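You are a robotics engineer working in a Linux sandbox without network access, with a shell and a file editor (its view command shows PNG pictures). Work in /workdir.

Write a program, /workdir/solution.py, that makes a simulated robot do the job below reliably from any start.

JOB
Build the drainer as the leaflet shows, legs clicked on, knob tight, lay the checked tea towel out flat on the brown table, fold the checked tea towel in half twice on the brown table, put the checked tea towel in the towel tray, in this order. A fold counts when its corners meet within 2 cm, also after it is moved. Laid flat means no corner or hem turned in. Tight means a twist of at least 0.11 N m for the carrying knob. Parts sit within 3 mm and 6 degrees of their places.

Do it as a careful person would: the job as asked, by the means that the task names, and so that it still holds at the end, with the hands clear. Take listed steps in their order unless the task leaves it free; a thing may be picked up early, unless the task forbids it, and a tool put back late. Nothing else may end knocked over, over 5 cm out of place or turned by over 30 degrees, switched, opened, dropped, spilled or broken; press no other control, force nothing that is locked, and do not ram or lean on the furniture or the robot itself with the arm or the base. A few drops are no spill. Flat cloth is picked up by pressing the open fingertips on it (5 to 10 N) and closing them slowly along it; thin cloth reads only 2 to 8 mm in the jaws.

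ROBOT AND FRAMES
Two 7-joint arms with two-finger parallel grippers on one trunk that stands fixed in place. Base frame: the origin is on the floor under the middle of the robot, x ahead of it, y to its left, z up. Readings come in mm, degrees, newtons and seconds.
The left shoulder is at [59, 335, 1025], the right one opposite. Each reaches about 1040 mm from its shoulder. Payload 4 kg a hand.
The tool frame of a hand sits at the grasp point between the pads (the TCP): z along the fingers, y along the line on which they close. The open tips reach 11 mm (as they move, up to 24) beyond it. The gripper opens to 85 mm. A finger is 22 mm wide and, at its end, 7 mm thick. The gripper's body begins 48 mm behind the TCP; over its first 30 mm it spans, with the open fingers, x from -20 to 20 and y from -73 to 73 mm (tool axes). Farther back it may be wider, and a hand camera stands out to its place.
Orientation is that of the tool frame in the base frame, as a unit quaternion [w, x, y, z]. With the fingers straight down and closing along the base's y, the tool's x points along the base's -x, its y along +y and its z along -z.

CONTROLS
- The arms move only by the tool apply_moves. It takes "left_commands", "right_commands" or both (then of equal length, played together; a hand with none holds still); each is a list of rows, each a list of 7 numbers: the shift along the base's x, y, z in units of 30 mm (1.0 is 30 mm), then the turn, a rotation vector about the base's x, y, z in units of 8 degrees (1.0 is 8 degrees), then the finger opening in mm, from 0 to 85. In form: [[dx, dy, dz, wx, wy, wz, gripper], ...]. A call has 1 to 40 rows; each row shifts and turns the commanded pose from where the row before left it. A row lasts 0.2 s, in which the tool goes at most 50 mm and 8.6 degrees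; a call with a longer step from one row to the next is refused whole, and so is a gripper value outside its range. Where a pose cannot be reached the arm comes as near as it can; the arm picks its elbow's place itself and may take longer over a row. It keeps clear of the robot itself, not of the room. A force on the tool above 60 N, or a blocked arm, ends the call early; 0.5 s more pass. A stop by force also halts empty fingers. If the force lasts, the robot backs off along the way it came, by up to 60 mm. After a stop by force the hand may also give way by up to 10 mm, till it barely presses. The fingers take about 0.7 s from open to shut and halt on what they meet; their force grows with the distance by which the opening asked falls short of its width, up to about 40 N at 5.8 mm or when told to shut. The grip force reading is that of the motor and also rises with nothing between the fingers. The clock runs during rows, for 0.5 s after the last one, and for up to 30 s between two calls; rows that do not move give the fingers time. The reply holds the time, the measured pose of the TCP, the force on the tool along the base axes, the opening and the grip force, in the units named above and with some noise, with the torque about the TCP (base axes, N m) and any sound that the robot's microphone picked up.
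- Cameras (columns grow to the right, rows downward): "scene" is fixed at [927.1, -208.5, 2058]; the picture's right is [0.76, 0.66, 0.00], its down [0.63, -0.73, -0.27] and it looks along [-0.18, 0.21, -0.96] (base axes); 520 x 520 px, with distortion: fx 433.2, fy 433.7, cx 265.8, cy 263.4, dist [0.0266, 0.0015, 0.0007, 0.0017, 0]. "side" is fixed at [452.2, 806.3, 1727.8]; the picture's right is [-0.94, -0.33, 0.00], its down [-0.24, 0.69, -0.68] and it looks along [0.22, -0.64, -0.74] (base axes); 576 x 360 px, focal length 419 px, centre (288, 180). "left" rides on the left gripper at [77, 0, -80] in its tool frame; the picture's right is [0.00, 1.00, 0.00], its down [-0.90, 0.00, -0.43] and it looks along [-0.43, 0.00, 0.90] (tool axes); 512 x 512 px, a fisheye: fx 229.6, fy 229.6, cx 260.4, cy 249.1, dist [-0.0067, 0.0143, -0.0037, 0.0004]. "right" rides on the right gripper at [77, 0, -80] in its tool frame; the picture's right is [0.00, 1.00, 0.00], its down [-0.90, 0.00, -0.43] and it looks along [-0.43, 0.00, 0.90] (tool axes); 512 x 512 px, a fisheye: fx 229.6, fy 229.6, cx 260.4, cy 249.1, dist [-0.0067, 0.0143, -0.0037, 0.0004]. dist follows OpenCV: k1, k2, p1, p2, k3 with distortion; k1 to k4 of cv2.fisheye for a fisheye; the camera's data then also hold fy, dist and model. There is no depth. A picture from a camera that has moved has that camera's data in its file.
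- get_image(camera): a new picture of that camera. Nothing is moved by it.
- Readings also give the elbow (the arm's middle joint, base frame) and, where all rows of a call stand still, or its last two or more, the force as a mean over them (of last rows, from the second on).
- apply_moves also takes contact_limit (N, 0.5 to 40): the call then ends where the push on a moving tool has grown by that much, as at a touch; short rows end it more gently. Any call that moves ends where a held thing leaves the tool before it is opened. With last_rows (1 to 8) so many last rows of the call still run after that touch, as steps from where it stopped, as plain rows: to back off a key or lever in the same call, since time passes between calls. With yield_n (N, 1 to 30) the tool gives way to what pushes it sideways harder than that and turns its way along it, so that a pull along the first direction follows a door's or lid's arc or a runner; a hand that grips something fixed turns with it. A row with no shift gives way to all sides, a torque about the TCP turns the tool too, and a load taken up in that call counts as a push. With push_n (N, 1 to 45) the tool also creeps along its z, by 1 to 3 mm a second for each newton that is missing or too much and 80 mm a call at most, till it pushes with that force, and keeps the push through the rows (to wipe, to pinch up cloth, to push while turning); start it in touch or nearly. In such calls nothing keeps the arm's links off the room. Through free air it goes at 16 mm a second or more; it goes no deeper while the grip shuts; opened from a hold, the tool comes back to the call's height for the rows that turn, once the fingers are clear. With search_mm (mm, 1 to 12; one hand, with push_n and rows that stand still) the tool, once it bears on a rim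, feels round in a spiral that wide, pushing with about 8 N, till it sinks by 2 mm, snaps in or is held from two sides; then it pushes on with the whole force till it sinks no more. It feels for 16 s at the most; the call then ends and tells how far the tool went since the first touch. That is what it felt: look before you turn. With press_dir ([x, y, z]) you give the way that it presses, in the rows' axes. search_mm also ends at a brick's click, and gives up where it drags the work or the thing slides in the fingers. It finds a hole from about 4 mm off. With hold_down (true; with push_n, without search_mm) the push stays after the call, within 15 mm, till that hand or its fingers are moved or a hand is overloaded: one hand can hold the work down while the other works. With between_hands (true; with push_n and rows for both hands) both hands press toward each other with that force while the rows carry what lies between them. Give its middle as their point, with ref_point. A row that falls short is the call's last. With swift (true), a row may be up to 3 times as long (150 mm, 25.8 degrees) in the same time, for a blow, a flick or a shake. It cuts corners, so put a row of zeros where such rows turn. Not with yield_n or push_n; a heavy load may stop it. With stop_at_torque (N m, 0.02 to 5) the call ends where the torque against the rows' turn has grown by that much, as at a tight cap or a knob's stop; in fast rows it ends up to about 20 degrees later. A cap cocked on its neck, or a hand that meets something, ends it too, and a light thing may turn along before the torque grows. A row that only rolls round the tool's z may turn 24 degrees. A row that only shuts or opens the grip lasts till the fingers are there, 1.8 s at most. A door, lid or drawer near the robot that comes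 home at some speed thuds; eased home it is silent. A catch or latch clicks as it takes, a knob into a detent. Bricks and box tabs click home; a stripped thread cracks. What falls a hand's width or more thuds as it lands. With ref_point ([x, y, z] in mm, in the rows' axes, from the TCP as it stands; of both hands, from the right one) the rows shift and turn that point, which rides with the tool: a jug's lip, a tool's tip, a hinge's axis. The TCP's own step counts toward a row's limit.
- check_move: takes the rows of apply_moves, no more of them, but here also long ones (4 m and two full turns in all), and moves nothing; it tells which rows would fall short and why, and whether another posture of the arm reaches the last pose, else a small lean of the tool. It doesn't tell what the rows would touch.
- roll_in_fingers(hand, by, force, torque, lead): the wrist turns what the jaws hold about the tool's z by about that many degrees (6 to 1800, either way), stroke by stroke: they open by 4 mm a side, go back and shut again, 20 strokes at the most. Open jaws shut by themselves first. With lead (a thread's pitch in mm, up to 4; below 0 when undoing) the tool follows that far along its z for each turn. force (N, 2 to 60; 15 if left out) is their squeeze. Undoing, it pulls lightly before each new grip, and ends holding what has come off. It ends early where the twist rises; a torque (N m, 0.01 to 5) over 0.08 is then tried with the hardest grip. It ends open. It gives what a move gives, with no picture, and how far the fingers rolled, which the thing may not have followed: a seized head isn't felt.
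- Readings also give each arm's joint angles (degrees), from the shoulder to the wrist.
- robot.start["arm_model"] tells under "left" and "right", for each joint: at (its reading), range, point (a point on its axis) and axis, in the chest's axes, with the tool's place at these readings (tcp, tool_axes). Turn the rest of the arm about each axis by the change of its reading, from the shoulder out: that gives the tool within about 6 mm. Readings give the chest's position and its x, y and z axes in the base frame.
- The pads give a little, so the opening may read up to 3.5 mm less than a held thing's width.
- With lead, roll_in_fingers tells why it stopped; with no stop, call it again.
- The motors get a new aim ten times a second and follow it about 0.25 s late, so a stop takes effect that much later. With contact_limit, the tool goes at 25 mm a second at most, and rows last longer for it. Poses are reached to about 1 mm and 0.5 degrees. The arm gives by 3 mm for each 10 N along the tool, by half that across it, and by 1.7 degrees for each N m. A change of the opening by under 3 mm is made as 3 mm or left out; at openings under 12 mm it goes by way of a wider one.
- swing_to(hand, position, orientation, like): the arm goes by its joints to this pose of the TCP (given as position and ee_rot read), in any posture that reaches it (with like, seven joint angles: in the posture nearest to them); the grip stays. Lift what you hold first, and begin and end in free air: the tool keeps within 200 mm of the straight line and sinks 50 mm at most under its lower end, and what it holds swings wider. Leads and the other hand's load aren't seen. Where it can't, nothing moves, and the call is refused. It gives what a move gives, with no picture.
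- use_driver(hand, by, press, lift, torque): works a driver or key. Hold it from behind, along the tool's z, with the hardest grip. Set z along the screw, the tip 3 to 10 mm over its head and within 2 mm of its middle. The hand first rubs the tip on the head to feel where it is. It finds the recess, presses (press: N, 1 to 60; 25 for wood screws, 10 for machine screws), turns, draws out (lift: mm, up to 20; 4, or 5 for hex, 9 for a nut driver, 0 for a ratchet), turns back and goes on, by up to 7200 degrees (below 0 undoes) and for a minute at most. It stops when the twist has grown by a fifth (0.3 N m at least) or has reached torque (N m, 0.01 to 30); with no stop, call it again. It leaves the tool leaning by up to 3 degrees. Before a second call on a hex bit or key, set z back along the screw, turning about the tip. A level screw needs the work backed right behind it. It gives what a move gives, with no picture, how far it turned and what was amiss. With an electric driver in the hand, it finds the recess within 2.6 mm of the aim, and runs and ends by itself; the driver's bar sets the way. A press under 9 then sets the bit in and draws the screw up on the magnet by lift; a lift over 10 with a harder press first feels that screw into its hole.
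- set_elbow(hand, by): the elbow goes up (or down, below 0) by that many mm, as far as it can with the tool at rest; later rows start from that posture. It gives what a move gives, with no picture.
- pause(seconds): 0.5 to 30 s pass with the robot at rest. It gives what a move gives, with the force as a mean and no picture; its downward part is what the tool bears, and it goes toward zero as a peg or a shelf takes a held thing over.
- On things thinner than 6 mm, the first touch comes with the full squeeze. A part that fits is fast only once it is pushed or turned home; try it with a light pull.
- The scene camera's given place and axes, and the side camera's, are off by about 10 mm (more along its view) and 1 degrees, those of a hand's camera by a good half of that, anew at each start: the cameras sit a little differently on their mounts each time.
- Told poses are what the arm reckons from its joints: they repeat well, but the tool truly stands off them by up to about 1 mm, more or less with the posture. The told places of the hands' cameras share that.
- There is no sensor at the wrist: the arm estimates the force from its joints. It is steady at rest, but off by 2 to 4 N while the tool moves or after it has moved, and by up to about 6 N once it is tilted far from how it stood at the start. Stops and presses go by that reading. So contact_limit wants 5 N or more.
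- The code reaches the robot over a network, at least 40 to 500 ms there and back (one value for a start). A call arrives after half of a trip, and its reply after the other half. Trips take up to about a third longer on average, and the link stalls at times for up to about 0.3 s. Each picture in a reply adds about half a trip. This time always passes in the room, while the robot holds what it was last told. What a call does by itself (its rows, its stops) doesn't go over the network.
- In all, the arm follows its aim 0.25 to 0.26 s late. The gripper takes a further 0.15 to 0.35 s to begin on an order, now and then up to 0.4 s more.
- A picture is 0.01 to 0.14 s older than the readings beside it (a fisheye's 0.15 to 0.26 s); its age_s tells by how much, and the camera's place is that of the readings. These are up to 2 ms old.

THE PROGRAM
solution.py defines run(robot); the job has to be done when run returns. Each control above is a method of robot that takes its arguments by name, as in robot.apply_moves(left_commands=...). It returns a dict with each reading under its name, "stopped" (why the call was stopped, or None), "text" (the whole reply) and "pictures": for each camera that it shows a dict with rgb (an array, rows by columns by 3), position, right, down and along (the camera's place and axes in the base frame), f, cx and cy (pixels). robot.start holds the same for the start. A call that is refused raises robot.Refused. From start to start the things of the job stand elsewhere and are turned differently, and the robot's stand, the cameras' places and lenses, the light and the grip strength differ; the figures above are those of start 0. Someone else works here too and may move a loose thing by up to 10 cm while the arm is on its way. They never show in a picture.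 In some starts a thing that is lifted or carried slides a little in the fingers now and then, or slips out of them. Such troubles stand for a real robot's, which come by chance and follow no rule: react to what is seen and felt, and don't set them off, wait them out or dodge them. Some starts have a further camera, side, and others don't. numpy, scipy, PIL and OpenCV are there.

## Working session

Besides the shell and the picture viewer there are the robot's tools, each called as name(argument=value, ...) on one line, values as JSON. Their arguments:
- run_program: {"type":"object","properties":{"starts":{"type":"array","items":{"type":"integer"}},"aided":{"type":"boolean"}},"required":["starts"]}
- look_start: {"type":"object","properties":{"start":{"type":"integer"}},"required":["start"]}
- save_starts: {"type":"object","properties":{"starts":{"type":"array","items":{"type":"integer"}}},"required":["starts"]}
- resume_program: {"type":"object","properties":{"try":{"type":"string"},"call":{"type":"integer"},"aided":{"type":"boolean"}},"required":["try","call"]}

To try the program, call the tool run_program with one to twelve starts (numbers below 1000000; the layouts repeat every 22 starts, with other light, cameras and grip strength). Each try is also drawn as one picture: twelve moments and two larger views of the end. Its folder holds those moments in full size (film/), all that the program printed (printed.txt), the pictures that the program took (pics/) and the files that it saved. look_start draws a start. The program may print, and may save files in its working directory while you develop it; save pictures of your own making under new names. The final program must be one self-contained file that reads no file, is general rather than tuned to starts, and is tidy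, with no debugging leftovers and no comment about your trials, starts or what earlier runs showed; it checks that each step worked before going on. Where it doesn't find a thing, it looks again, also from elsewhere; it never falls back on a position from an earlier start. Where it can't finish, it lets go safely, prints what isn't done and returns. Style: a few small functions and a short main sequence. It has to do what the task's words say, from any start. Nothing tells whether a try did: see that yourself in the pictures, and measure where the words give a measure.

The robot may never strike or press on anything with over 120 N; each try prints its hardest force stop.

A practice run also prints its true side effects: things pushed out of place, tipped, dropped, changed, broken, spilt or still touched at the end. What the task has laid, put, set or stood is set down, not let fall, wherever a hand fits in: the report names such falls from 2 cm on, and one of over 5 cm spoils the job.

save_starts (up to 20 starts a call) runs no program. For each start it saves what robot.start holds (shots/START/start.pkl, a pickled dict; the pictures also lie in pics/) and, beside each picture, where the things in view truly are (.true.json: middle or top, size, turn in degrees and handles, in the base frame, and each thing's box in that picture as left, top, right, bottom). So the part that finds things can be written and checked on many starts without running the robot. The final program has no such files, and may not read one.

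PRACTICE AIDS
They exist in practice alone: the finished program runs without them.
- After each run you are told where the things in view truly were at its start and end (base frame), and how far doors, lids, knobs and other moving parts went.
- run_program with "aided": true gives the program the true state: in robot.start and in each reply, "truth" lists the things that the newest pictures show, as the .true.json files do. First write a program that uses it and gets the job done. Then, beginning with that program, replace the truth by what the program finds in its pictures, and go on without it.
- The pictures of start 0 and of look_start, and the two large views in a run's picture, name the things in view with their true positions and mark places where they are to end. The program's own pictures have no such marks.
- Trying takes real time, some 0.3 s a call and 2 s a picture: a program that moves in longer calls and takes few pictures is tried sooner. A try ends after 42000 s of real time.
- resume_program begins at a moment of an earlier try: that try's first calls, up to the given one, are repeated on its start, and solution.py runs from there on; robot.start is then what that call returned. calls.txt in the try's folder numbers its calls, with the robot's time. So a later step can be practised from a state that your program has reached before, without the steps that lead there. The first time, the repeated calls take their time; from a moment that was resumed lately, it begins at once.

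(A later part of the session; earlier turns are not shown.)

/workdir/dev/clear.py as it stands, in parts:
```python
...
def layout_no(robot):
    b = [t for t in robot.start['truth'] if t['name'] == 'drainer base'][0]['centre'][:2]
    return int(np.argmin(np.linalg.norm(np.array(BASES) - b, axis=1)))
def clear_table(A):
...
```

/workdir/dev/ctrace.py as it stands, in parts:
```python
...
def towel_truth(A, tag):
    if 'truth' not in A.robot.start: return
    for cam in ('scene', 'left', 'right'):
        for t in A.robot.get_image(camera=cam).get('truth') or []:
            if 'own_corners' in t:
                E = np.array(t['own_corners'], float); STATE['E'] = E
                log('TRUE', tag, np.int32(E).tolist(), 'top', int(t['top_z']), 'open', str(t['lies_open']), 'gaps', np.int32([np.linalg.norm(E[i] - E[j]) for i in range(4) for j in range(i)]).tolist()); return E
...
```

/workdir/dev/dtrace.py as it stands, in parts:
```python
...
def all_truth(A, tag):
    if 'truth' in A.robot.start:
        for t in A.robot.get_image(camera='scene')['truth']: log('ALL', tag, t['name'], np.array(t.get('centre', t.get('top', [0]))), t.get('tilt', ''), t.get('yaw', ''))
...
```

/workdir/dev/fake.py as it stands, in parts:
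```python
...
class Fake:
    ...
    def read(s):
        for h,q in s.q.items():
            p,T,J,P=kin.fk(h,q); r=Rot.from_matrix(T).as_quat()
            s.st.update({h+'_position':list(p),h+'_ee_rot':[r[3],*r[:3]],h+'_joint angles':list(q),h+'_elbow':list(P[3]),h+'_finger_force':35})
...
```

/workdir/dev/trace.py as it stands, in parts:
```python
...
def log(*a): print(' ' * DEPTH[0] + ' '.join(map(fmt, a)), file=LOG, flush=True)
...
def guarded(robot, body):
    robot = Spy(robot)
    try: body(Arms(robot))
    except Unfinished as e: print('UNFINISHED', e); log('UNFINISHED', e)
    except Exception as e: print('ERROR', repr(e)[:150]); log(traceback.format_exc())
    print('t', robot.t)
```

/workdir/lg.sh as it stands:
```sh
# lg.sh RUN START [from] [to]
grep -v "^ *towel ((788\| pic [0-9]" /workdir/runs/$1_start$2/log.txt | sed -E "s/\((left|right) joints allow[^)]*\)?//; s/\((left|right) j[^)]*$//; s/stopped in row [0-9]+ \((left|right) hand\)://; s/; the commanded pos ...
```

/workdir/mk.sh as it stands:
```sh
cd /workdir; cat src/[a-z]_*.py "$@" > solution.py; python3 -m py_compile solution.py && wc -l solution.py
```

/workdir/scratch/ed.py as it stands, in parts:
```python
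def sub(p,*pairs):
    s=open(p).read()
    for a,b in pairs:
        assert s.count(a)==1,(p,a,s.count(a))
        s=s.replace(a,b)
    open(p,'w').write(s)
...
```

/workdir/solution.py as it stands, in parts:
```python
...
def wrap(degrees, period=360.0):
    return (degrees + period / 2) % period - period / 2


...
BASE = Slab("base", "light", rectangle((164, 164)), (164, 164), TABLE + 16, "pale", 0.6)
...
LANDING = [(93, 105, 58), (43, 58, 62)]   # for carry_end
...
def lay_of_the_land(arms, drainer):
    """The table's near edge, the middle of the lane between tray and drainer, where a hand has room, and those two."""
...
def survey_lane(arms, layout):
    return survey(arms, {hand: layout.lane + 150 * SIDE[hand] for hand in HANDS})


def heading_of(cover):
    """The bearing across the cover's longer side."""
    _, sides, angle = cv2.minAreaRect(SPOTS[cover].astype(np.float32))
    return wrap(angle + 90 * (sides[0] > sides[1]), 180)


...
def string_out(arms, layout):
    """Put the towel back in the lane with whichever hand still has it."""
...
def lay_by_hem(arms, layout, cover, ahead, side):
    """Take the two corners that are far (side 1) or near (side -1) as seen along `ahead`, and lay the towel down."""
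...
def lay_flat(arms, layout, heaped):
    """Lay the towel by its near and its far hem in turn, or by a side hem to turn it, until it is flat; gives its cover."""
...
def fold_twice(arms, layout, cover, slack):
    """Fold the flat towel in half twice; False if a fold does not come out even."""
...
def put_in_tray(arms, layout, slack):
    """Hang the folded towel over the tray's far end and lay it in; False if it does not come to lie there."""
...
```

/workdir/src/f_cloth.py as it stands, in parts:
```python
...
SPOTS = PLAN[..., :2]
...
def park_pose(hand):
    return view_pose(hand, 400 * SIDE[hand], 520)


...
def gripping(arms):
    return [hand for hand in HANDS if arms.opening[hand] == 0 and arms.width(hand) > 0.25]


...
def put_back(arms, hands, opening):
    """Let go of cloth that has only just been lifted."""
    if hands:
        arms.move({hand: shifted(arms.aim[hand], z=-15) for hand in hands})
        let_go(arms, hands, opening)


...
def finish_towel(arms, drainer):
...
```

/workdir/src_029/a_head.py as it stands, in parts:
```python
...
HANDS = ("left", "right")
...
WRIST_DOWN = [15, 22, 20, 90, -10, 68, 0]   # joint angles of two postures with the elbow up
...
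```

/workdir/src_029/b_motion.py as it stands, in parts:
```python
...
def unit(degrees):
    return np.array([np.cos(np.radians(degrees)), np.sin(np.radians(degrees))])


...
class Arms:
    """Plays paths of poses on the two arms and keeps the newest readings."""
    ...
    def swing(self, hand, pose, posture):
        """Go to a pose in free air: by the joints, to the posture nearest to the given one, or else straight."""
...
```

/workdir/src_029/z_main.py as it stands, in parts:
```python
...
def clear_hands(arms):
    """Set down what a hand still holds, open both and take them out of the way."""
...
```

```bash
cd /workdir && cat scratch/ed.py && cat scratch/s0.py && diff src_029/f_cloth.py src/f_cloth.py | head -250
```

```text
def sub(p,*pairs):
    s=open(p).read()
    for a,b in pairs:
        assert s.count(a)==1,(p,a,s.count(a))
        s=s.replace(a,b)
    open(p,'w').write(s)
def between(p,a,b,new):
    s=open(p).read(); i=s.index(a); j=s.index(b,i); open(p,'w').write(s[:i]+new+s[j:])
import glob,re,sys
sys.path.insert(0,'/workdir/dev'); import cam
for _f in sorted(glob.glob('/workdir/src/[a-z]_*.py')): exec(open(_f).read())
def pv(pics,z=742,s=1.5,lo=(440,-340),hi=(1000,320)):
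    G=grid(lo,hi,z,s)[::-1,::-1]
    out=[]
    for p in pics:
        m=project(p,G).astype(np.float32); out.append(cv2.remap(p['rgb'],m[...,0],m[...,1],cv2.INTER_CUBIC))
    return np.where((G[...,1]>-20)[...,None],out[0],out[-1])
8c8,9
< BITE = 17.0   # how far the fingertips reach in from a hem that is held by its faces
---
> HALF_SPAN = 66.0   # from the middle of the folded towel's end to each hand that holds it
> OVERLAP = 5.0      # the upper layers creep back by about this much when the folded towel is laid down again
11a13
> LANDING = [(93, 105, 58), (43, 58, 62)]   # for carry_end
52c54
<     return end_grip(hand, (530, 0, 0), 130, 0, 260, 50)
---
>     return end_grip(hand, (530, 0, 0), 0, 260, 50, 130)
119c121
<     return is_rectangle(cover, TOWEL, slack) and bluntness(cover) < 0.35 + slack / 600
---
>     return is_rectangle(cover, TOWEL, slack) and bluntness(cover) < 0.348
167,171c169,182
< def pinch(arms, poses, middle, opening):
<     """Take hold of one layer; a hand that misses or takes a wad tries again, wider and nearer the middle."""
<     for wider, thickest in ((0, 3.8), (8, 4.6), (16, 30)):
<         gather(arms, {h: shifted(p, *(wider * unit(bearing(middle - p[:2])))) for h, p in poses.items()}, opening + wider, 8)
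<         poses = {hand: pose for hand, pose in poses.items() if not 0.25 < arms.width(hand) < thickest}
---
> def put_back(arms, hands, opening):
>     """Let go of cloth that has only just been lifted."""
>     if hands:
>         arms.move({hand: shifted(arms.aim[hand], z=-15) for hand in hands})
>         let_go(arms, hands, opening)
> 
> 
> def pinch(arms, poses, middle, opening, tuck=0.0):
>     """Take hold of one layer with each hand, or let go with all. A hand that misses or takes a wad tries again,
>     wider and nearer the middle; if it is the only one, beyond a `tuck` that may lie under its corner."""
>     between = np.mean(list(poses.values()), axis=0)
>     for wider, thickest in ((0, 3.0), (8, 4.2), (16, 30)):
>         gather(arms, poses, opening + wider, 8)
>         poses = {hand: pose for hand, pose in poses.items() if not 1.3 < arms.width(hand) < thickest}
174,175c185,190
<         arms.move({hand: shifted(arms.aim[hand], z=-15) for hand in poses})
<         let_go(arms, poses, opening + wider + 8)
---
>         put_back(arms, poses, opening + wider + 8)
>         along, tuck = (tuck, 0) if len(poses) == 1 else (0, tuck)
>         for hand, pose in poses.items():
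>             step = 8 * unit(bearing(middle - pose[:2])) + along * unit(bearing(between - pose))
>             poses[hand] = in_reach(hand, shifted(pose, *step), bearing(pose[4:]))
>     put_back(arms, gripping(arms), 40)
246c261
< def take_hold(arms, layout, cover, poses, opening):
---
> def take_hold(arms, layout, cover, poses, opening, tuck=0.0):
250c265
<         return pinch(arms, poses, middle, opening)
---
>         return pinch(arms, poses, middle, opening, np.clip(tuck, 0, distance - 220))
267c282,283
<     return take_hold(arms, layout, cover, poses, 36) and draw_over_table(arms, layout, {"left": 0, "right": 135}, LAY_NEAR, 320)
---
>     if take_hold(arms, layout, cover, poses, 36):
>         draw_over_table(arms, layout, {"left": 0, "right": 135}, LAY_NEAR, 320)
279c295,298
<     return take_hold(arms, layout, cover, poses, 32) and draw_over_table(arms, layout, headings, course, apart(arms))
---
>     hem = np.subtract(*corners_of(cover, ahead)[[0, 3] if side > 0 else [1, 2]])
>     tuck = (TOWEL[0] - np.linalg.norm(hem)) * (share_of(cover, TOWEL) > 0.6)
>     if take_hold(arms, layout, cover, poses, 32, tuck):
>         draw_over_table(arms, layout, headings, course, apart(arms))
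285a305,307
>     if len(gripping(arms)) < 2:
>         arms.move({hand: shifted(arms.aim[hand], z=-60) for hand in HANDS})
>         return put_back(arms, HANDS, 40)
287c309
<         return False
---
>         return
291c313
<         return False
---
>         return
293,295c315
<     if not carry_between(arms, layout, headings, way, width):
<         return False
<     if away:
---
>     if carry_between(arms, layout, headings, way, width) and away:
300d319
<     return True
319c338
< def lay_flat(arms, layout, untouched):
---
> def lay_flat(arms, layout, heaped):
325c344
<         if is_flat(cover, min(22, 12 + attempt)) and abs(heading) < 30 and SPOTS[cover][:, 0].min() > layout.edge - 8:
---
>         if is_flat(cover, 13 + attempt ** 2 / 30) and abs(heading) < 30 and SPOTS[cover][:, 0].min() > layout.edge - 8:
327,338c346,351
<         if lies_crosswise(cover):
<             side = -1
<         elif attempt % 7 == 6:
<             side, heading = -1, wrap(heading, 90) + 90 * (-1) ** attempt
<         else:
<             heading = wrap(heading, 90)
<         if untouched and attempt == 0 and abs(heading) < 45 and share_of(cover, TOWEL) < 0.24:
<             laid = open_heap(arms, layout, cover)
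<         else:
<             laid = fetch(arms, layout, cover) if stray else lay_by_hem(arms, layout, cover, heading, side)
<         if laid:
<             side = -side
---
>         heaped = heaped and attempt < 3 and abs(heading) < 45 and share_of(cover, TOWEL) < 0.24
>         side = -1 if heaped or lies_crosswise(cover) else side
>         if stray:
>             fetch(arms, layout, cover)
>         elif heaped:
>             open_heap(arms, layout, cover)
340c353,355
<             string_out(arms, layout)
---
>             lay_by_hem(arms, layout, cover, heading if lies_crosswise(cover) else wrap(heading, 90), side)
>         string_out(arms, layout)
>         side = -1 if stray else -side
375,377c390,396
<     """The middle of the cover's near end with the bearing across that end, and half its width."""
<     left, right = corners_of(cover, wrap(heading_of(cover), 90))[1:3]
<     return np.r_[(left + right) / 2, bearing(left - right) - 90], np.linalg.norm(left - right) / 2
---
>     """The middle of a folded towel's near end, reckoned from its open right side, and the bearing across that end."""
>     heading = wrap(heading_of(cover), 90)
>     ahead, aside = (SPOTS[cover] @ unit(heading + turn) for turn in (0, 90))
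>     middle = np.percentile(aside[ahead < ahead.min() + 60], 3) + 0.47 * PACKET[1]
>     offsets = np.arange(-70, 71, 10)
>     slope, end = np.polyfit(offsets, [ahead[np.abs(aside - middle - k) < 3].min(initial=ahead.min() + 40) for k in offsets], 1)
>     return np.r_[end * unit(heading) + middle * unit(heading + 90), heading - np.degrees(slope)]
385,386c404,405
<         hem, half = near_hem(survey(arms, {"right": layout.lane - 50}, height))
<         if aimed and hem[0] < layout.edge - 3:
---
>         hem = near_hem(survey(arms, {"right": layout.lane - 50}, height))
>         if aimed and hem[0] < layout.edge - 14:
389c408
<         goal, inside = (-26, 62) if aimed else (30, 200)
---
>         goal, inside = (-28, 62) if aimed else (30, 200)
393c412
<     return hem, half
---
>     return hem
396,399c415,418
< def end_grip(hand, hem, half, ahead, z, pitch):
<     """The pose of a hand that comes from the side and behind, with its jaws on the two faces of a hem."""
<     tip = placed(np.r_[hem[:2], TABLE, hem[2], 0, 0], [ahead, SIDE[hand] * half, z])
<     turn = Rotation.from_euler("ZYZ", [hem[2], pitch, -51 * SIDE[hand]], degrees=True)
---
> def end_grip(hand, line, ahead, z, pitch, half_span=HALF_SPAN):
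>     """The pose of a hand that comes from the side and behind, with its jaws on the two faces of a hem along this line."""
>     tip = placed(np.r_[line[:2], TABLE, line[2], 0, 0], [ahead, SIDE[hand] * half_span, z])
>     turn = Rotation.from_euler("ZYZ", [line[2], pitch, -51 * SIDE[hand]], degrees=True)
403,405c422,424
< def carry_end(arms, hem, half, way, step=30):
<     """Take the held end along rows of distance ahead of `hem`, height and pitch."""
<     arms.move({hand: [end_grip(hand, hem, half, *row) for row in way] for hand in HANDS}, step=step)
---
> def carry_end(arms, line, way, step=30):
>     """Take the held end along rows of distance ahead of a line, height and pitch."""
>     arms.move({hand: [end_grip(hand, line, *row) for row in way] for hand in HANDS}, step=step)
410c429
<     """Take the folded towel by both near corners, with all its layers, and lift them; gives where, and the hands' half span."""
---
>     """Take the folded towel by both near corners, with all its layers, and lift them; gives the fingertips' line and the bite."""
412,414c431,433
<         hem, half = jut_out(arms, layout, height)
<         hem, half = np.array([layout.edge - 6, hem[1], 0]), half - 26
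<         way = [(half + 66, 15, 90, 40), (half + 60, -6, -8, 15), (half, 0, -8, 15)]
---
>         hem = jut_out(arms, layout, height)
>         line = np.array([layout.edge - 6, hem[1], 0])
>         way = [(15, 90, 40, HALF_SPAN + 66), (-6, -8, 15, HALF_SPAN + 60), (0, -8, 15)]
418,419c437,438
<         arms.move({hand: [end_grip(hand, hem, *row) for row in way] for hand in HANDS}, 70)
<         arms.play({hand: [(end_grip(hand, hem, half, 0, min(height, 34 - 0.6 * w), 15), w) for w in (60, 50, 40, 25, 10, 0, 0)]
---
>         arms.move({hand: [end_grip(hand, line, *row) for row in way] for hand in HANDS}, 70)
>         arms.play({hand: [(end_grip(hand, line, 0, min(height, 34 - 0.6 * w), 15), w) for w in (60, 50, 40, 25, 10, 0, 0)]
423,424c442,443
<             carry_end(arms, hem, half, [(2, 25, 25), (20, 110, 45), (20, 280, 50)])
<             return hem, half
---
>             carry_end(arms, line, [(2, 25, 25), (20, 110, 45), (20, 280, 50)])
>             return line, np.clip(line - hem, (10, 0, -4), (25, 0, 4))
426c445
<         arms.move({hand: [end_grip(hand, hem, *row) for row in way[::-1]] for hand in HANDS})
---
>         arms.move({hand: [end_grip(hand, line, *row) for row in way[::-1]] for hand in HANDS})
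431,433c450,452
< def lay_end(arms, hem, half, z):
<     """Lay the held end down on `hem` and let go; False if a hand had lost it."""
<     carry_end(arms, hem, half, [(BITE, z, 65)], 10)
---
> def lay_end(arms, line, z):
>     """Lay the held end down with the fingertips on a line, and let go; False if a hand had lost it."""
>     carry_end(arms, line, [(0, z, 65)], 10)
443,445c462,464
<     edge, half = take_end(arms, layout, 4)
<     carry_end(arms, edge, half, [(-40, 525, 50), (-40, 400, 50)])
<     carry_end(arms, edge, half, [(5, 290, 55), (150, 250, 55), (370, 250, 55), (285, 250, 55), (175, 140, 57)], 25)
---
>     edge, bite = take_end(arms, layout, 4)
>     carry_end(arms, edge, [(-40, 525, 50), (-40, 400, 50)])
>     carry_end(arms, edge, [(5, 290, 55), (150, 250, 55), (370, 250, 55), (285, 250, 55), (175, 140, 57)], 25)
448,449c467,468
<     hem = near_hem(cover)[0] if seen else edge + [30, 0, 0]
<     for row in ((110, 105, 58), (60, 58, 62)):
---
>     line = (near_hem(cover) if seen else edge + [50, 0, 0]) + bite - [OVERLAP, 0, 0]
>     for row in LANDING:
452,453c471,472
<         carry_end(arms, hem, half, [row], 15)
<     return lay_end(arms, hem, half, 15) and seen
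---
>         carry_end(arms, line, [row], 15)
>     return lay_end(arms, line, 15) and seen
471,474c490,493
<     hem, half = np.r_[placed(tray, [14 - TOWEL[0] / 4, 0, 0])[:2], tray[3]], take_end(arms, layout, 6)[1]
<     carry_end(arms, hem, half, [(120, 310, 25), (228, 300, 15)])
<     carry_end(arms, hem, half, [(225, 240, 15), (180, 180, 25), (50, 55, 62)], 20)
<     if not lay_end(arms, hem, half, 26):
---
>     line = np.r_[placed(tray, [14 - TOWEL[0] / 4, 0, 0])[:2], tray[3]] + take_end(arms, layout, 6)[1]
>     carry_end(arms, line, [(103, 310, 25), (211, 300, 15)])
>     carry_end(arms, line, [(208, 240, 15), (163, 180, 25), (33, 55, 62)], 20)
>     if not lay_end(arms, line, 26):
```

```bash
cd /workdir && cat dev/exp11.py && cat scratch/tc.py && cat dl.sh && cat scratch/sv.py
```

```text
DROPS = {3: dict(plate=[0.5, 1.0], ring=[0.3], knob=[0.4], cup=[None, 0.5]),
         4: dict(leg=[0.4, None, 0.9], plate=[0.0], cup=[0.3, None, None, 0.9]),
         7: dict(leg=[None, 1.0], plate=[0.7], knob=[0.95], cup=[None, 1.0]),
         8: dict(leg=[0.0], plate=[0.3], ring=[1.0], knob=[0.0], cup=[0.0, None, None, None, 0.75]),
         10: dict(leg=[None, None, None, 0.75], plate=[0.85], ring=[0.75], knob=[1.0], cup=[None, None, 0.6])}
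def force_drops(plan):
    f, g0, tp = carry_over, grasp, try_plate
    def drop(arms, part, goal, share):
        log('FORCED DROP', part, share); a = arms.aim['left']; p = a + share * (goal - a)
        if share: arms.move({'left': in_reach('left', np.r_[max(p[0], 630) if share < 0.8 else p[0], p[1], goal[2] if part is not BOSS else p[2], p[3:]])})
        arms.carried = None; arms.fingers(['left'], [opening_for(part)]); raise Lost
    def c(arms, part, drainer, seat):
        share = plan[part.name].pop(0) if plan.get(part.name) else None
        if share is not None: drop(arms, part, raised(grip_at(part, drainer, seat), part.grip + (OVER_KNOB if part is CUP else OVER_CUPS + 15)), share)
        return f(arms, part, drainer, seat)
    def t(arms, plate, seat):
        STATE['seat'] = seat
        try: return tp(arms, plate, seat)
        finally: STATE['seat'] = None
    def g(arms, part, *a):
        r = g0(arms, part, *a)
        if r and part is BOSS and STATE.get('seat') is not None and plan.get('plate'):
            drop(arms, part, np.r_[STATE['seat'][:2], 867, arms.aim['left'][3:]], plan['plate'].pop(0))
        return r
    globals().update(carry_over=c, grasp=g, try_plate=t)
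_run = run
def run(robot):
    k = layout_no(robot)
    def full(arms):
        STATE['cap'] = 1900; _run(arms.robot); log('DONE'); towel_truth(arms, 'done'); all_truth(arms, 'done')
    def drops(arms):
        STATE['cap'] = 1900; force_drops(DROPS[k])
        for hand in HANDS: arms.swing(hand, park_pose(hand), WRIST_DOWN)
        try: build_drainer(arms); print('built')
        finally: STATE['cap'] = 1e9; all_truth(arms, 'done')
        clear_hands(arms)
    def cloth(arms):
        STATE['cap'] = 800
        base = [t for t in robot.start['truth'] if t['name'] == 'drainer base'][0]['centre']
        clear_table(arms)
        layout = lay_of_the_land(arms, calibrate(arms, 'left', BASE))
        for _ in range(5):
            fetch(arms, layout, survey_lane(arms, layout)); string_out(arms, layout)
            lay_flat(arms, layout, False); print('flat', arms.robot.t); log('FLAT AGAIN')
    guarded(robot, drops if k in DROPS else cloth if k in (5, 6, 9) else full)
import sys; sys.path[:0]=['/workdir','/workdir/dev']
import solution as S, fake, numpy as np, json, pickle, cv2
class F(fake.Fake):
    def apply_moves(s,**k):
        if k.get('contact_limit')==5:
            k={a:(b[:max(1,len(b)*55//100)] if 'commands' in a else b) for a,b in k.items()}; st=super().apply_moves(**k); st['stopped']='touch'; st['text']=''; return st
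        st=super().apply_moves(**k); st['text']=''; st['stopped']=None
        for h in S.HANDS: st[h+'_finger_force']=35
        return st
    def pause(s,**k): s.st['time']+=1; return s.st
    def get_image(s,camera): return dict(pictures={camera:s.start['pictures'][camera]},truth=[],stopped=None,text='')
def rect(c,size,h):
    d=S.SPOTS-c; return (np.abs(d@S.unit(h))<size[0]/2)&(np.abs(d@S.unit(h+90))<size[1]/2)
seq=[rect((820,-20),(110,300),-5),rect((670,-20),(360,480),3),rect((700,-20),(370,512),2),rect((625,-20),(186,512),0),rect((625,-20),(186,280),0),rect((650,-60),(258,186),4),
     rect((695,-420),(258,186),0),rect((650,-60),(258,186),4),rect((690,-20),(440,370),0),rect((700,-20),(370,512),2)]
def sv(arms,views,height=2):
    arms.move({h:[S.overhead(arms,h),S.view_pose(h,y)] for h,y in views.items()},85); return seq.pop(0)
def shove(arms,view,goal,heading,*a):
    S.press_and_slide(arms,{'right':S.on_table('right',goal+20,17)},{'right':S.on_table('right',goal,-17)}); return rect(goal,(258,186),heading)
S._survey=sv; S.clear_table=lambda a:None; S.shove=shove
S.calibrate=lambda a,h,sl:np.array([695,-420,770,0,0,0.]) if h=='right' else np.array([610,358,756,20,0,0.])
S.locate=lambda *a:np.array([695,-420,770,0,0,0.])
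S.fit=lambda pic,th,pl,*a:(np.array(pl,float),1)
S.run(F(int(sys.argv[1])))
# dl.sh RUN START FROMCALL TOCALL : compact drainer log
sh lg.sh $1 $2 | awk -v a=$3 -v b=$4 '{ if (match($0,/^ *#[0-9]+/)) { n=substr($0,RSTART,RLENGTH); gsub(/[ #]/,"",n); n+=0 } if (n>=a && n<=b) print }' | grep -v "= standing\|= lying\|= fit" | sed -E 's/^ +//; s/ q\[.*\] e-?[0-9]+//; s/\.[0-9]([],])/\1/g; s/ l \[/ [/' | cut -c1-170
exec(open('/workdir/scratch/s0.py').read())
import sys
def surveys(run,s):
    fs=sorted((x for x in glob.glob(f'/workdir/runs/{run}_start{s}/pics/*.png') if '/000_' not in x),key=lambda x:int(x.split('/')[-1].split('_')[0]))
    L=open(f'/workdir/runs/{run}_start{s}/log.txt').read()
    cams=dict((int(a),b) for a,b in re.findall(r'pic (\d+) (left|right|scene)',L))
    out={}
    for n,p in re.findall(r'SURVEY (\d+) pic (\d+)',L):
        p=int(p); idx=[p-1,p] if cams[p]=='right' and cams.get(p-1)=='left' and cams.get(p-2)!='zz' else [p]
        ps=[cam.load(fs[i-1]) for i in idx]
        if len(ps)==2 and np.linalg.norm(ps[0]['position']-ps[1]['position'])>330: ps=ps[1:]
        out[int(n)]=ps
    return out
def sheet(items,cols=4,s=1.6,lo=(450,-330),hi=(960,310),name='m'):
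    ims=[]
    for tag,ps in items:
        im=pv(ps,s=s,lo=lo,hi=hi).copy(); cv2.putText(im,tag,(4,14),0,.5,(255,255,0),1); ims.append(im)
    while len(ims)%cols: ims.append(ims[0]*0)
    cv2.imwrite(f'/workdir/v/{name}.png',np.vstack([np.hstack(ims[i:i+cols]) for i in range(0,len(ims),cols)])[...,::-1])
if __name__=='__main__':
    items=[]
    for a in sys.argv[2:]:
        s,*ns=a.split(':'); S=surveys(sys.argv[1],s)
        items+=[(f'{s}:{n}',S[n]) for n in (map(int,ns[0].split(',')) if ns else S)]
    sheet(items)
```

```bash
cd /workdir && python3 - <<'P'
exec(open('scratch/ed.py').read())
sub('src/f_cloth.py',
("""    between = np.mean(list(poses.values()), axis=0)
""","""    hands, between = list(poses), np.mean(list(poses.values()), axis=0)
"""),
("""    put_back(arms, gripping(arms), 40)
    return False
""","""    put_back(arms, [hand for hand in hands if hand not in poses], 40)
    return False
"""))
P
sh mk.sh
cat > scratch/t14.py <<'P'
import sys; sys.path.insert(0,'/workdir/dev')
exec(open('/workdir/scratch/s0.py').read())
import fake
V=len(sys.argv)>1
class F(fake.Fake):
    plan=[]
    def apply_moves(s,**k):
        if k.get('contact_limit')==5:
            k={a:(b[:max(1,len(b)*55//100)] if 'commands' in a else b) for a,b in k.items()}; st=super().apply_moves(**k); st['stopped']='touch'; st['text']=''; return st
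        st=super().apply_moves(**k)
        return st
def rect(c,size,h):
    d=SPOTS-c; return (np.abs(d@unit(h))<size[0]/2)&(np.abs(d@unit(h+90))<size[1]/2)
seq=[rect((820,-20),(110,300),-5),rect((670,-20),(340,440),3),rect((690,-20),(340,470),3),rect((690,-20),(500,330),3),rect((700,-20),(370,512),2),rect((625,-20),(186,512),0),
     rect((775,-50),(512,186),3),rect((730,-50),(512,186),1),rect((770,-50),(512,186),2),rect((650,-50),(252,186),2),rect((650,-50),(252,186),2),rect((600,-50),(252,186),1),rect((695,-420),(252,186),0)]
cover_seen=lambda *a: seq.pop(0)
locate=lambda *a,**k:np.array([695,-420,770,0,0,0.])
calibrate=lambda a,h,sl:np.array([695,-420,770,0,0,0.])
fit=lambda pic,th,pl,*a:(np.array(pl,float),1)
R=F(3); A=Arms(R); A.picture=lambda h:None
W=[(2,2),(2,2),(2,5),(2,0.1),(2,2),(5,5),(0.1,2),(0.1,2)]
_g=gather
def gather(arms,poses,opening,force):
    _g(arms,poses,opening,force); w=W.pop(0) if W else (2,2)
    for h,x in zip(HANDS,w):
        if h in poses: arms.reply[h+'_width']=x
    print('gather',{h:np.int32(p).tolist() for h,p in poses.items()},opening,w)
for n in 'open_heap lay_by_hem fetch string_out fold_lengthwise turn_strip jut_out take_end fold_across put_in_tray lay_end pinch'.split():
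    def mk(f,n):
        def g(*a):
            r=f(*a); print(n,r); return r
        return g
    globals()[n]=mk(globals()[n],n)
for h in HANDS: A.swing(h,park_pose(h),WRIST_DOWN)
finish_towel(A,np.array([610,358,756,5,0,0.])); clear_hands(A); print(R.st['time'],len(seq))
P
python3 scratch/t14.py; python3 scratch/t11.py | tail -30
```

```text
1628 solution.py
gather {'left': [788, 108, 743, 159, 18, -6]} 32 (2, 2)
pinch True
gather {'right': [774, -16, 742, -140, 10, 8]} 36 (2, 2)
pinch True
open_heap None
string_out None
gather {'left': [818, 176, 742, 183, 11, 0], 'right': [838, -200, 742, -176, 14, 0]} 32 (2, 5)
gather {'right': [828, -120, 742, -176, 16, 0]} 40 (2, 0.1)
gather {'right': [821, -116, 742, -176, 16, 0]} 48 (2, 2)
pinch True
lay_by_hem None
string_out None
gather {'left': [522, 176, 742, 183, 11, 0], 'right': [542, -232, 742, -176, 11, 0]} 32 (5, 5)
gather {'left': [527, 169, 742, 183, 11, 0], 'right': [546, -225, 742, -176, 11, 0]} 40 (0.1, 2)
gather {'left': [533, 118, 742, 183, 11, 0]} 48 (0.1, 2)
pinch False
lay_by_hem None
string_out None
gather {'left': [894, 132, 746, 134, 23, -24], 'right': [514, 124, 742, -267, 0, 11]} 32 (2, 2)
pinch True
lay_by_hem None
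string_out None
gather {'left': [691, 222, 740, 92, 0, 0], 'right': [708, -262, 740, -87, 0, 0]} 36 (2, 2)
pinch True
string_out None
fold_lengthwise None
turn_strip None
jut_out [475.0268092  -55.7081956    1.14579255]
take_end (array([494.       , -55.7081956,   0.       ]), array([18.9731908 ,  0.        , -1.14579255]))
lay_end True
fold_across True
jut_out [475.02712666 -53.70667951   1.14579424]
take_end (array([494.        , -53.70667951,   0.        ]), array([18.97287334,  0.        , -1.14579424]))
#142 l [797,-339,1043] q[25,78,-63,33,79,5,60] e[436,163,1113] r [794,-508,1043] q[-39,66,-6,42,104,-82,6] e[353,-580,1194] {'left fast': 32}
lay_end True
put_in_tray True
357.20000000000005 0
put_on ['leg'] None [544 362 782 216   0   0]
put_plate_on [] None [621 419 914 177  17   0]
take_seated ['ring'] False [560 467 935 141   0   0]
put_on ['ring'] None [620 419 809 126   0   0]
take_seated ['knob'] False [560 467 935 141   0   0]
take_seated ['knob'] False [560 467 935 142   0   0]
recover ['knob'] False [560 467 935 142   0   0]
take_seated ['knob'] False [560 467 935 142   0   0]
recover ['knob'] False [560 467 935 142   0   0]
recover ['ring'] True [629 226 945 173   0   0]
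#119 l [616,419,968] q[-2,29,12,83,-10,55,18] e[268,345,1390] {'left fast': 26}
lay_plate_back [] None [815 400 738 182  11   0]
recover_plate [] None [693 409 964 179   0   0]
recover ['ring'] False [693 409 964 179   0   0]
recover ['knob'] True [682 217 945  59   0   0]
reach_under_plate [] None [682 217 945  59   0   0]
put_plate_on [] None [621 419 914 177  17   0]
take_seated ['ring'] False [560 467 935 141   0   0]
put_on ['ring'] None [620 419 809 126   0   0]
take_seated ['knob'] False [560 467 935 141   0   0]
put_on ['knob'] None [620 419 877 126   0   0]
take_seated ['cup'] True [659 448 826  37   0   0]
put_on ['cup'] None [659 448 826  37   0   0]
take_seated ['cup'] False [560 467 935 142   0   0]
put_on ['cup'] None [649 381 816 307   0   0]
take_seated ['cup'] False [560 467 935 141   0   0]
put_on ['cup'] None [592 458 816 127   0   0]
take_seated ['cup'] False [560 467 935 142   0   0]
put_on ['cup'] None [582 391 816 217   0   0]
[621. 420. 818.  -8.   0.   0.] 501.6000000000001 8.666052351
```

```bash
cd /workdir && cp -r src src_030 && sh cl.sh 029 1004 | cut -c1-260 | head -14 && python3 scratch/sv.py 029 1004:1,2,3,4,5,6,7,8,9,10,11,12
```

```text
!!#21 44s reach !!#47 82s reach l(687,309) !!#74 125sreach !!#100 164reach !!#151 234reach l(609,363) l(608,364) !!#178 270reach !!#210 495reach !!#252 558reach !!#294 629reach !!#336 693reach !!#377 748reach !!#410 789reach !!#447 850reach 
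S1 (274,120,283,95) a0.183 b0.35 |open l(786,109) r(776,-22) draw_-FAIL 
S2 (194,138,168,126) a0.160 b0.38 |hem8/-1 l(723,-63) r(724,-175) str134 
S3 (332,218,280,96) a0.332 b0.44 |hem63/-1 l(517,-112) l(524,-107) r(732,-110) str258 
S4 (437,199,252,313) a0.491 b0.37 |hem-49/-1 r(521,131) l(709,179) str198 
S5 (328,214,278,315) a0.454 b0.38 |hem-7/1 l(791,53) r(748,-193) str242 
S6 (374,278,368,346) a0.661 b0.34 |hem-86/-1 l(850,141) r(548,114) l(842,133) str289 
S7 (442,374,424,320) a0.814 b0.28 |hem-87/-1 l(850,162) r(511,116) str338 
S8 (474,361,380,292) a0.806 b0.46 |hem1/1 l(818,199) r(768,-213) r(764,-205) r(761,-199) pinch-FAIL 
S9 (267,223,238,141) a0.248 b0.49 |hem46/-1 l(612,23) r(778,-57) str323 
S10 (433,292,276,166) a0.439 b0.42 |hem55/-1 l(511,-176) T(3.1,18)>(2.7,38) r(704,-261) str206 
S11 (382,189,318,217) a0.438 b0.42 |hem-8/1 l(717,177) r(682,-132) l(714,172) T(5.5,4),(2.3,36)>(3.9,37),(2.3,36) str305 
S12 (394,372,410,366) a0.798 b0.33 |hem-1/-1 l(532,167) r(525,-178) l(538,155) r(531,-169) T(7.0,4),(7.0,6)>(3.5,4),(2.3,37) str307 
S13 (412,366,350,372) a0.763 b0.36 |hem1/1 l(819,164) r(832,-178) str356 
```

View /workdir/v/m.png

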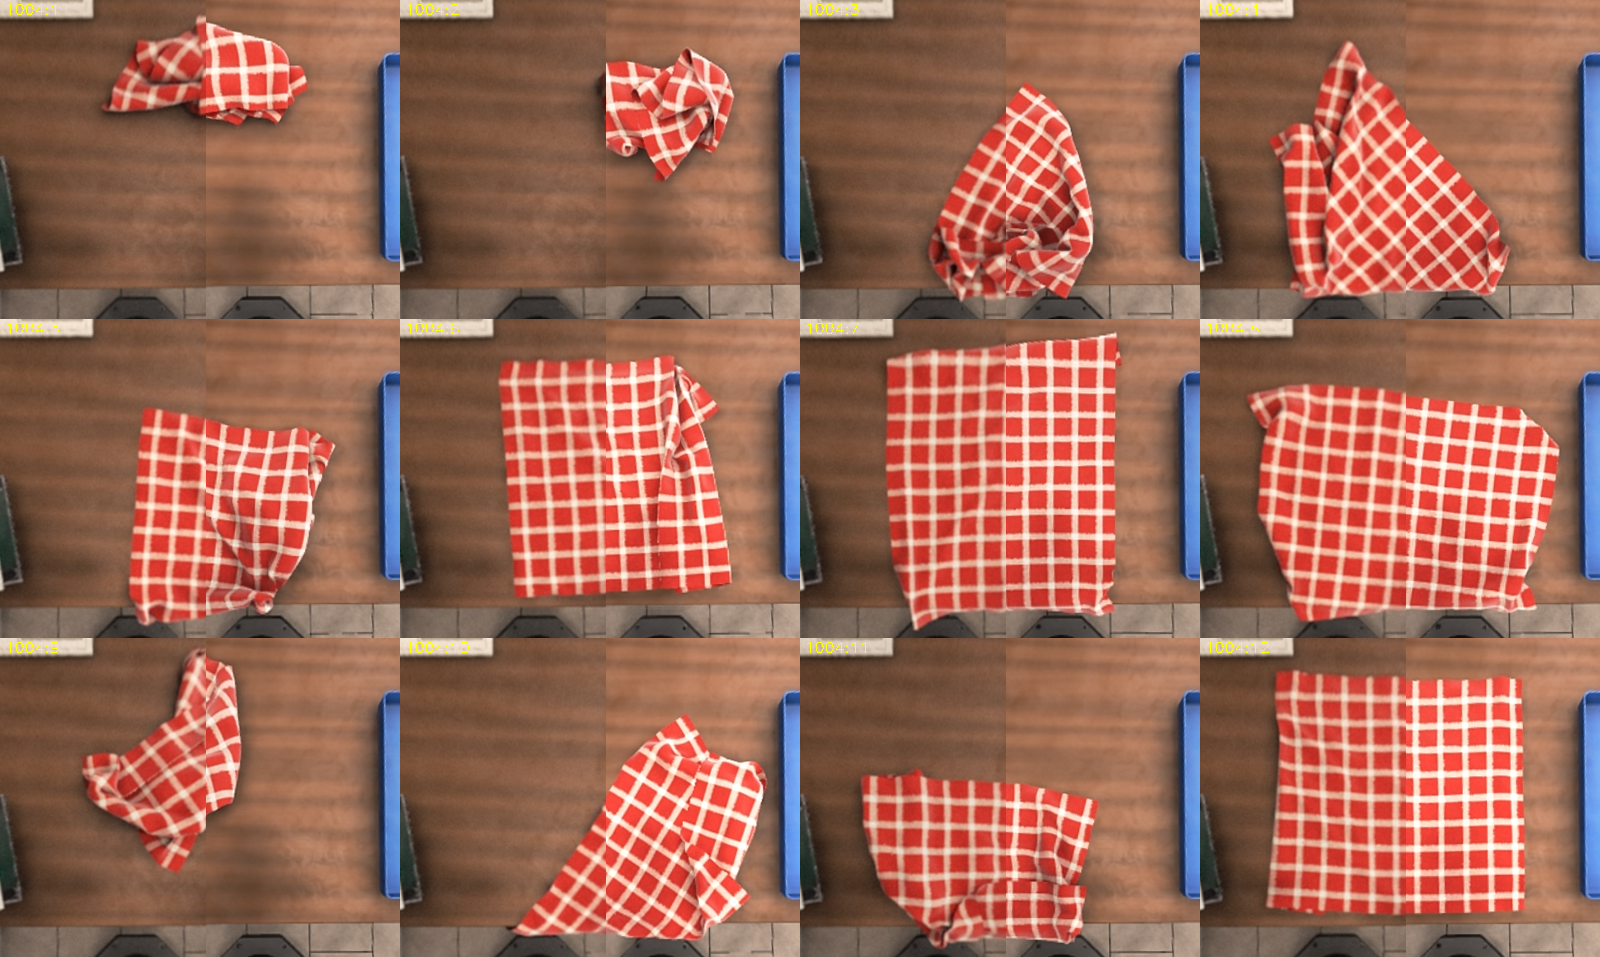

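```bash
cd /workdir && cat > dev/exp14.py <<'P'
_run = run
def run(robot):
    k = layout_no(robot)
    if k in (2, 5, 7, 15, 20): LANDING[:] = [(80, 115, 58), (28, 70, 62)]
    log('LANDING', LANDING)
    def full(arms):
        STATE['cap'] = 2000; _run(arms.robot); log('DONE'); towel_truth(arms, 'done'); all_truth(arms, 'done')
    def begin(arms):
        STATE['cap'] = 800
        clear_table(arms)
        return lay_of_the_land(arms, calibrate(arms, 'left', BASE))
    def tuck(arms):
        layout = begin(arms)
        cover = lay_flat(arms, layout, True); print('flat', arms.robot.t)
        for n in range(3):
            log('FORCED tuck')
            if k == 4:
                for turn in (90, 0):
                    h = heading_of(cover)
                    lay_by_hem(arms, layout, cover, wrap(h, 90) - 90 if turn else h, -1); string_out(arms, layout); cover = survey_lane(arms, layout)
            else:
                lay_by_hem(arms, layout, cover & (SPOTS[..., 1] > SPOTS[cover][:, 1].min() + 110), wrap(heading_of(cover), 90), 1 if k == 6 else -1); string_out(arms, layout)
            cover = lay_flat(arms, layout, False); print('flat', arms.robot.t); log('FLAT AGAIN')
    def refold(arms):
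        layout = begin(arms)
        for n in range(3):
            cover = lay_flat(arms, layout, n == 0); print('flat', arms.robot.t)
            r = fold_twice(arms, layout, cover, 15) and put_in_tray(arms, layout, 15); print('folded', r, arms.robot.t); log('DONE', r)
    guarded(robot, tuck if k in (4, 6, 8) else refold if k in (5, 7) else full)
P
sh mk.sh dev/trace.py dev/dtrace.py dev/ctrace.py dev/clear.py dev/exp14.py && python3 -c "
import solution" && python3 -c "
print([(s,s%22) for s in (1001,1004,1005,1006,1010,222,223,224,225,226,227,228)])"; rm -f log.txt
```

```text
1805 solution.py
[(1001, 11), (1004, 14), (1005, 15), (1006, 16), (1010, 20), (222, 2), (223, 3), (224, 4), (225, 5), (226, 6), (227, 7), (228, 8)]
```

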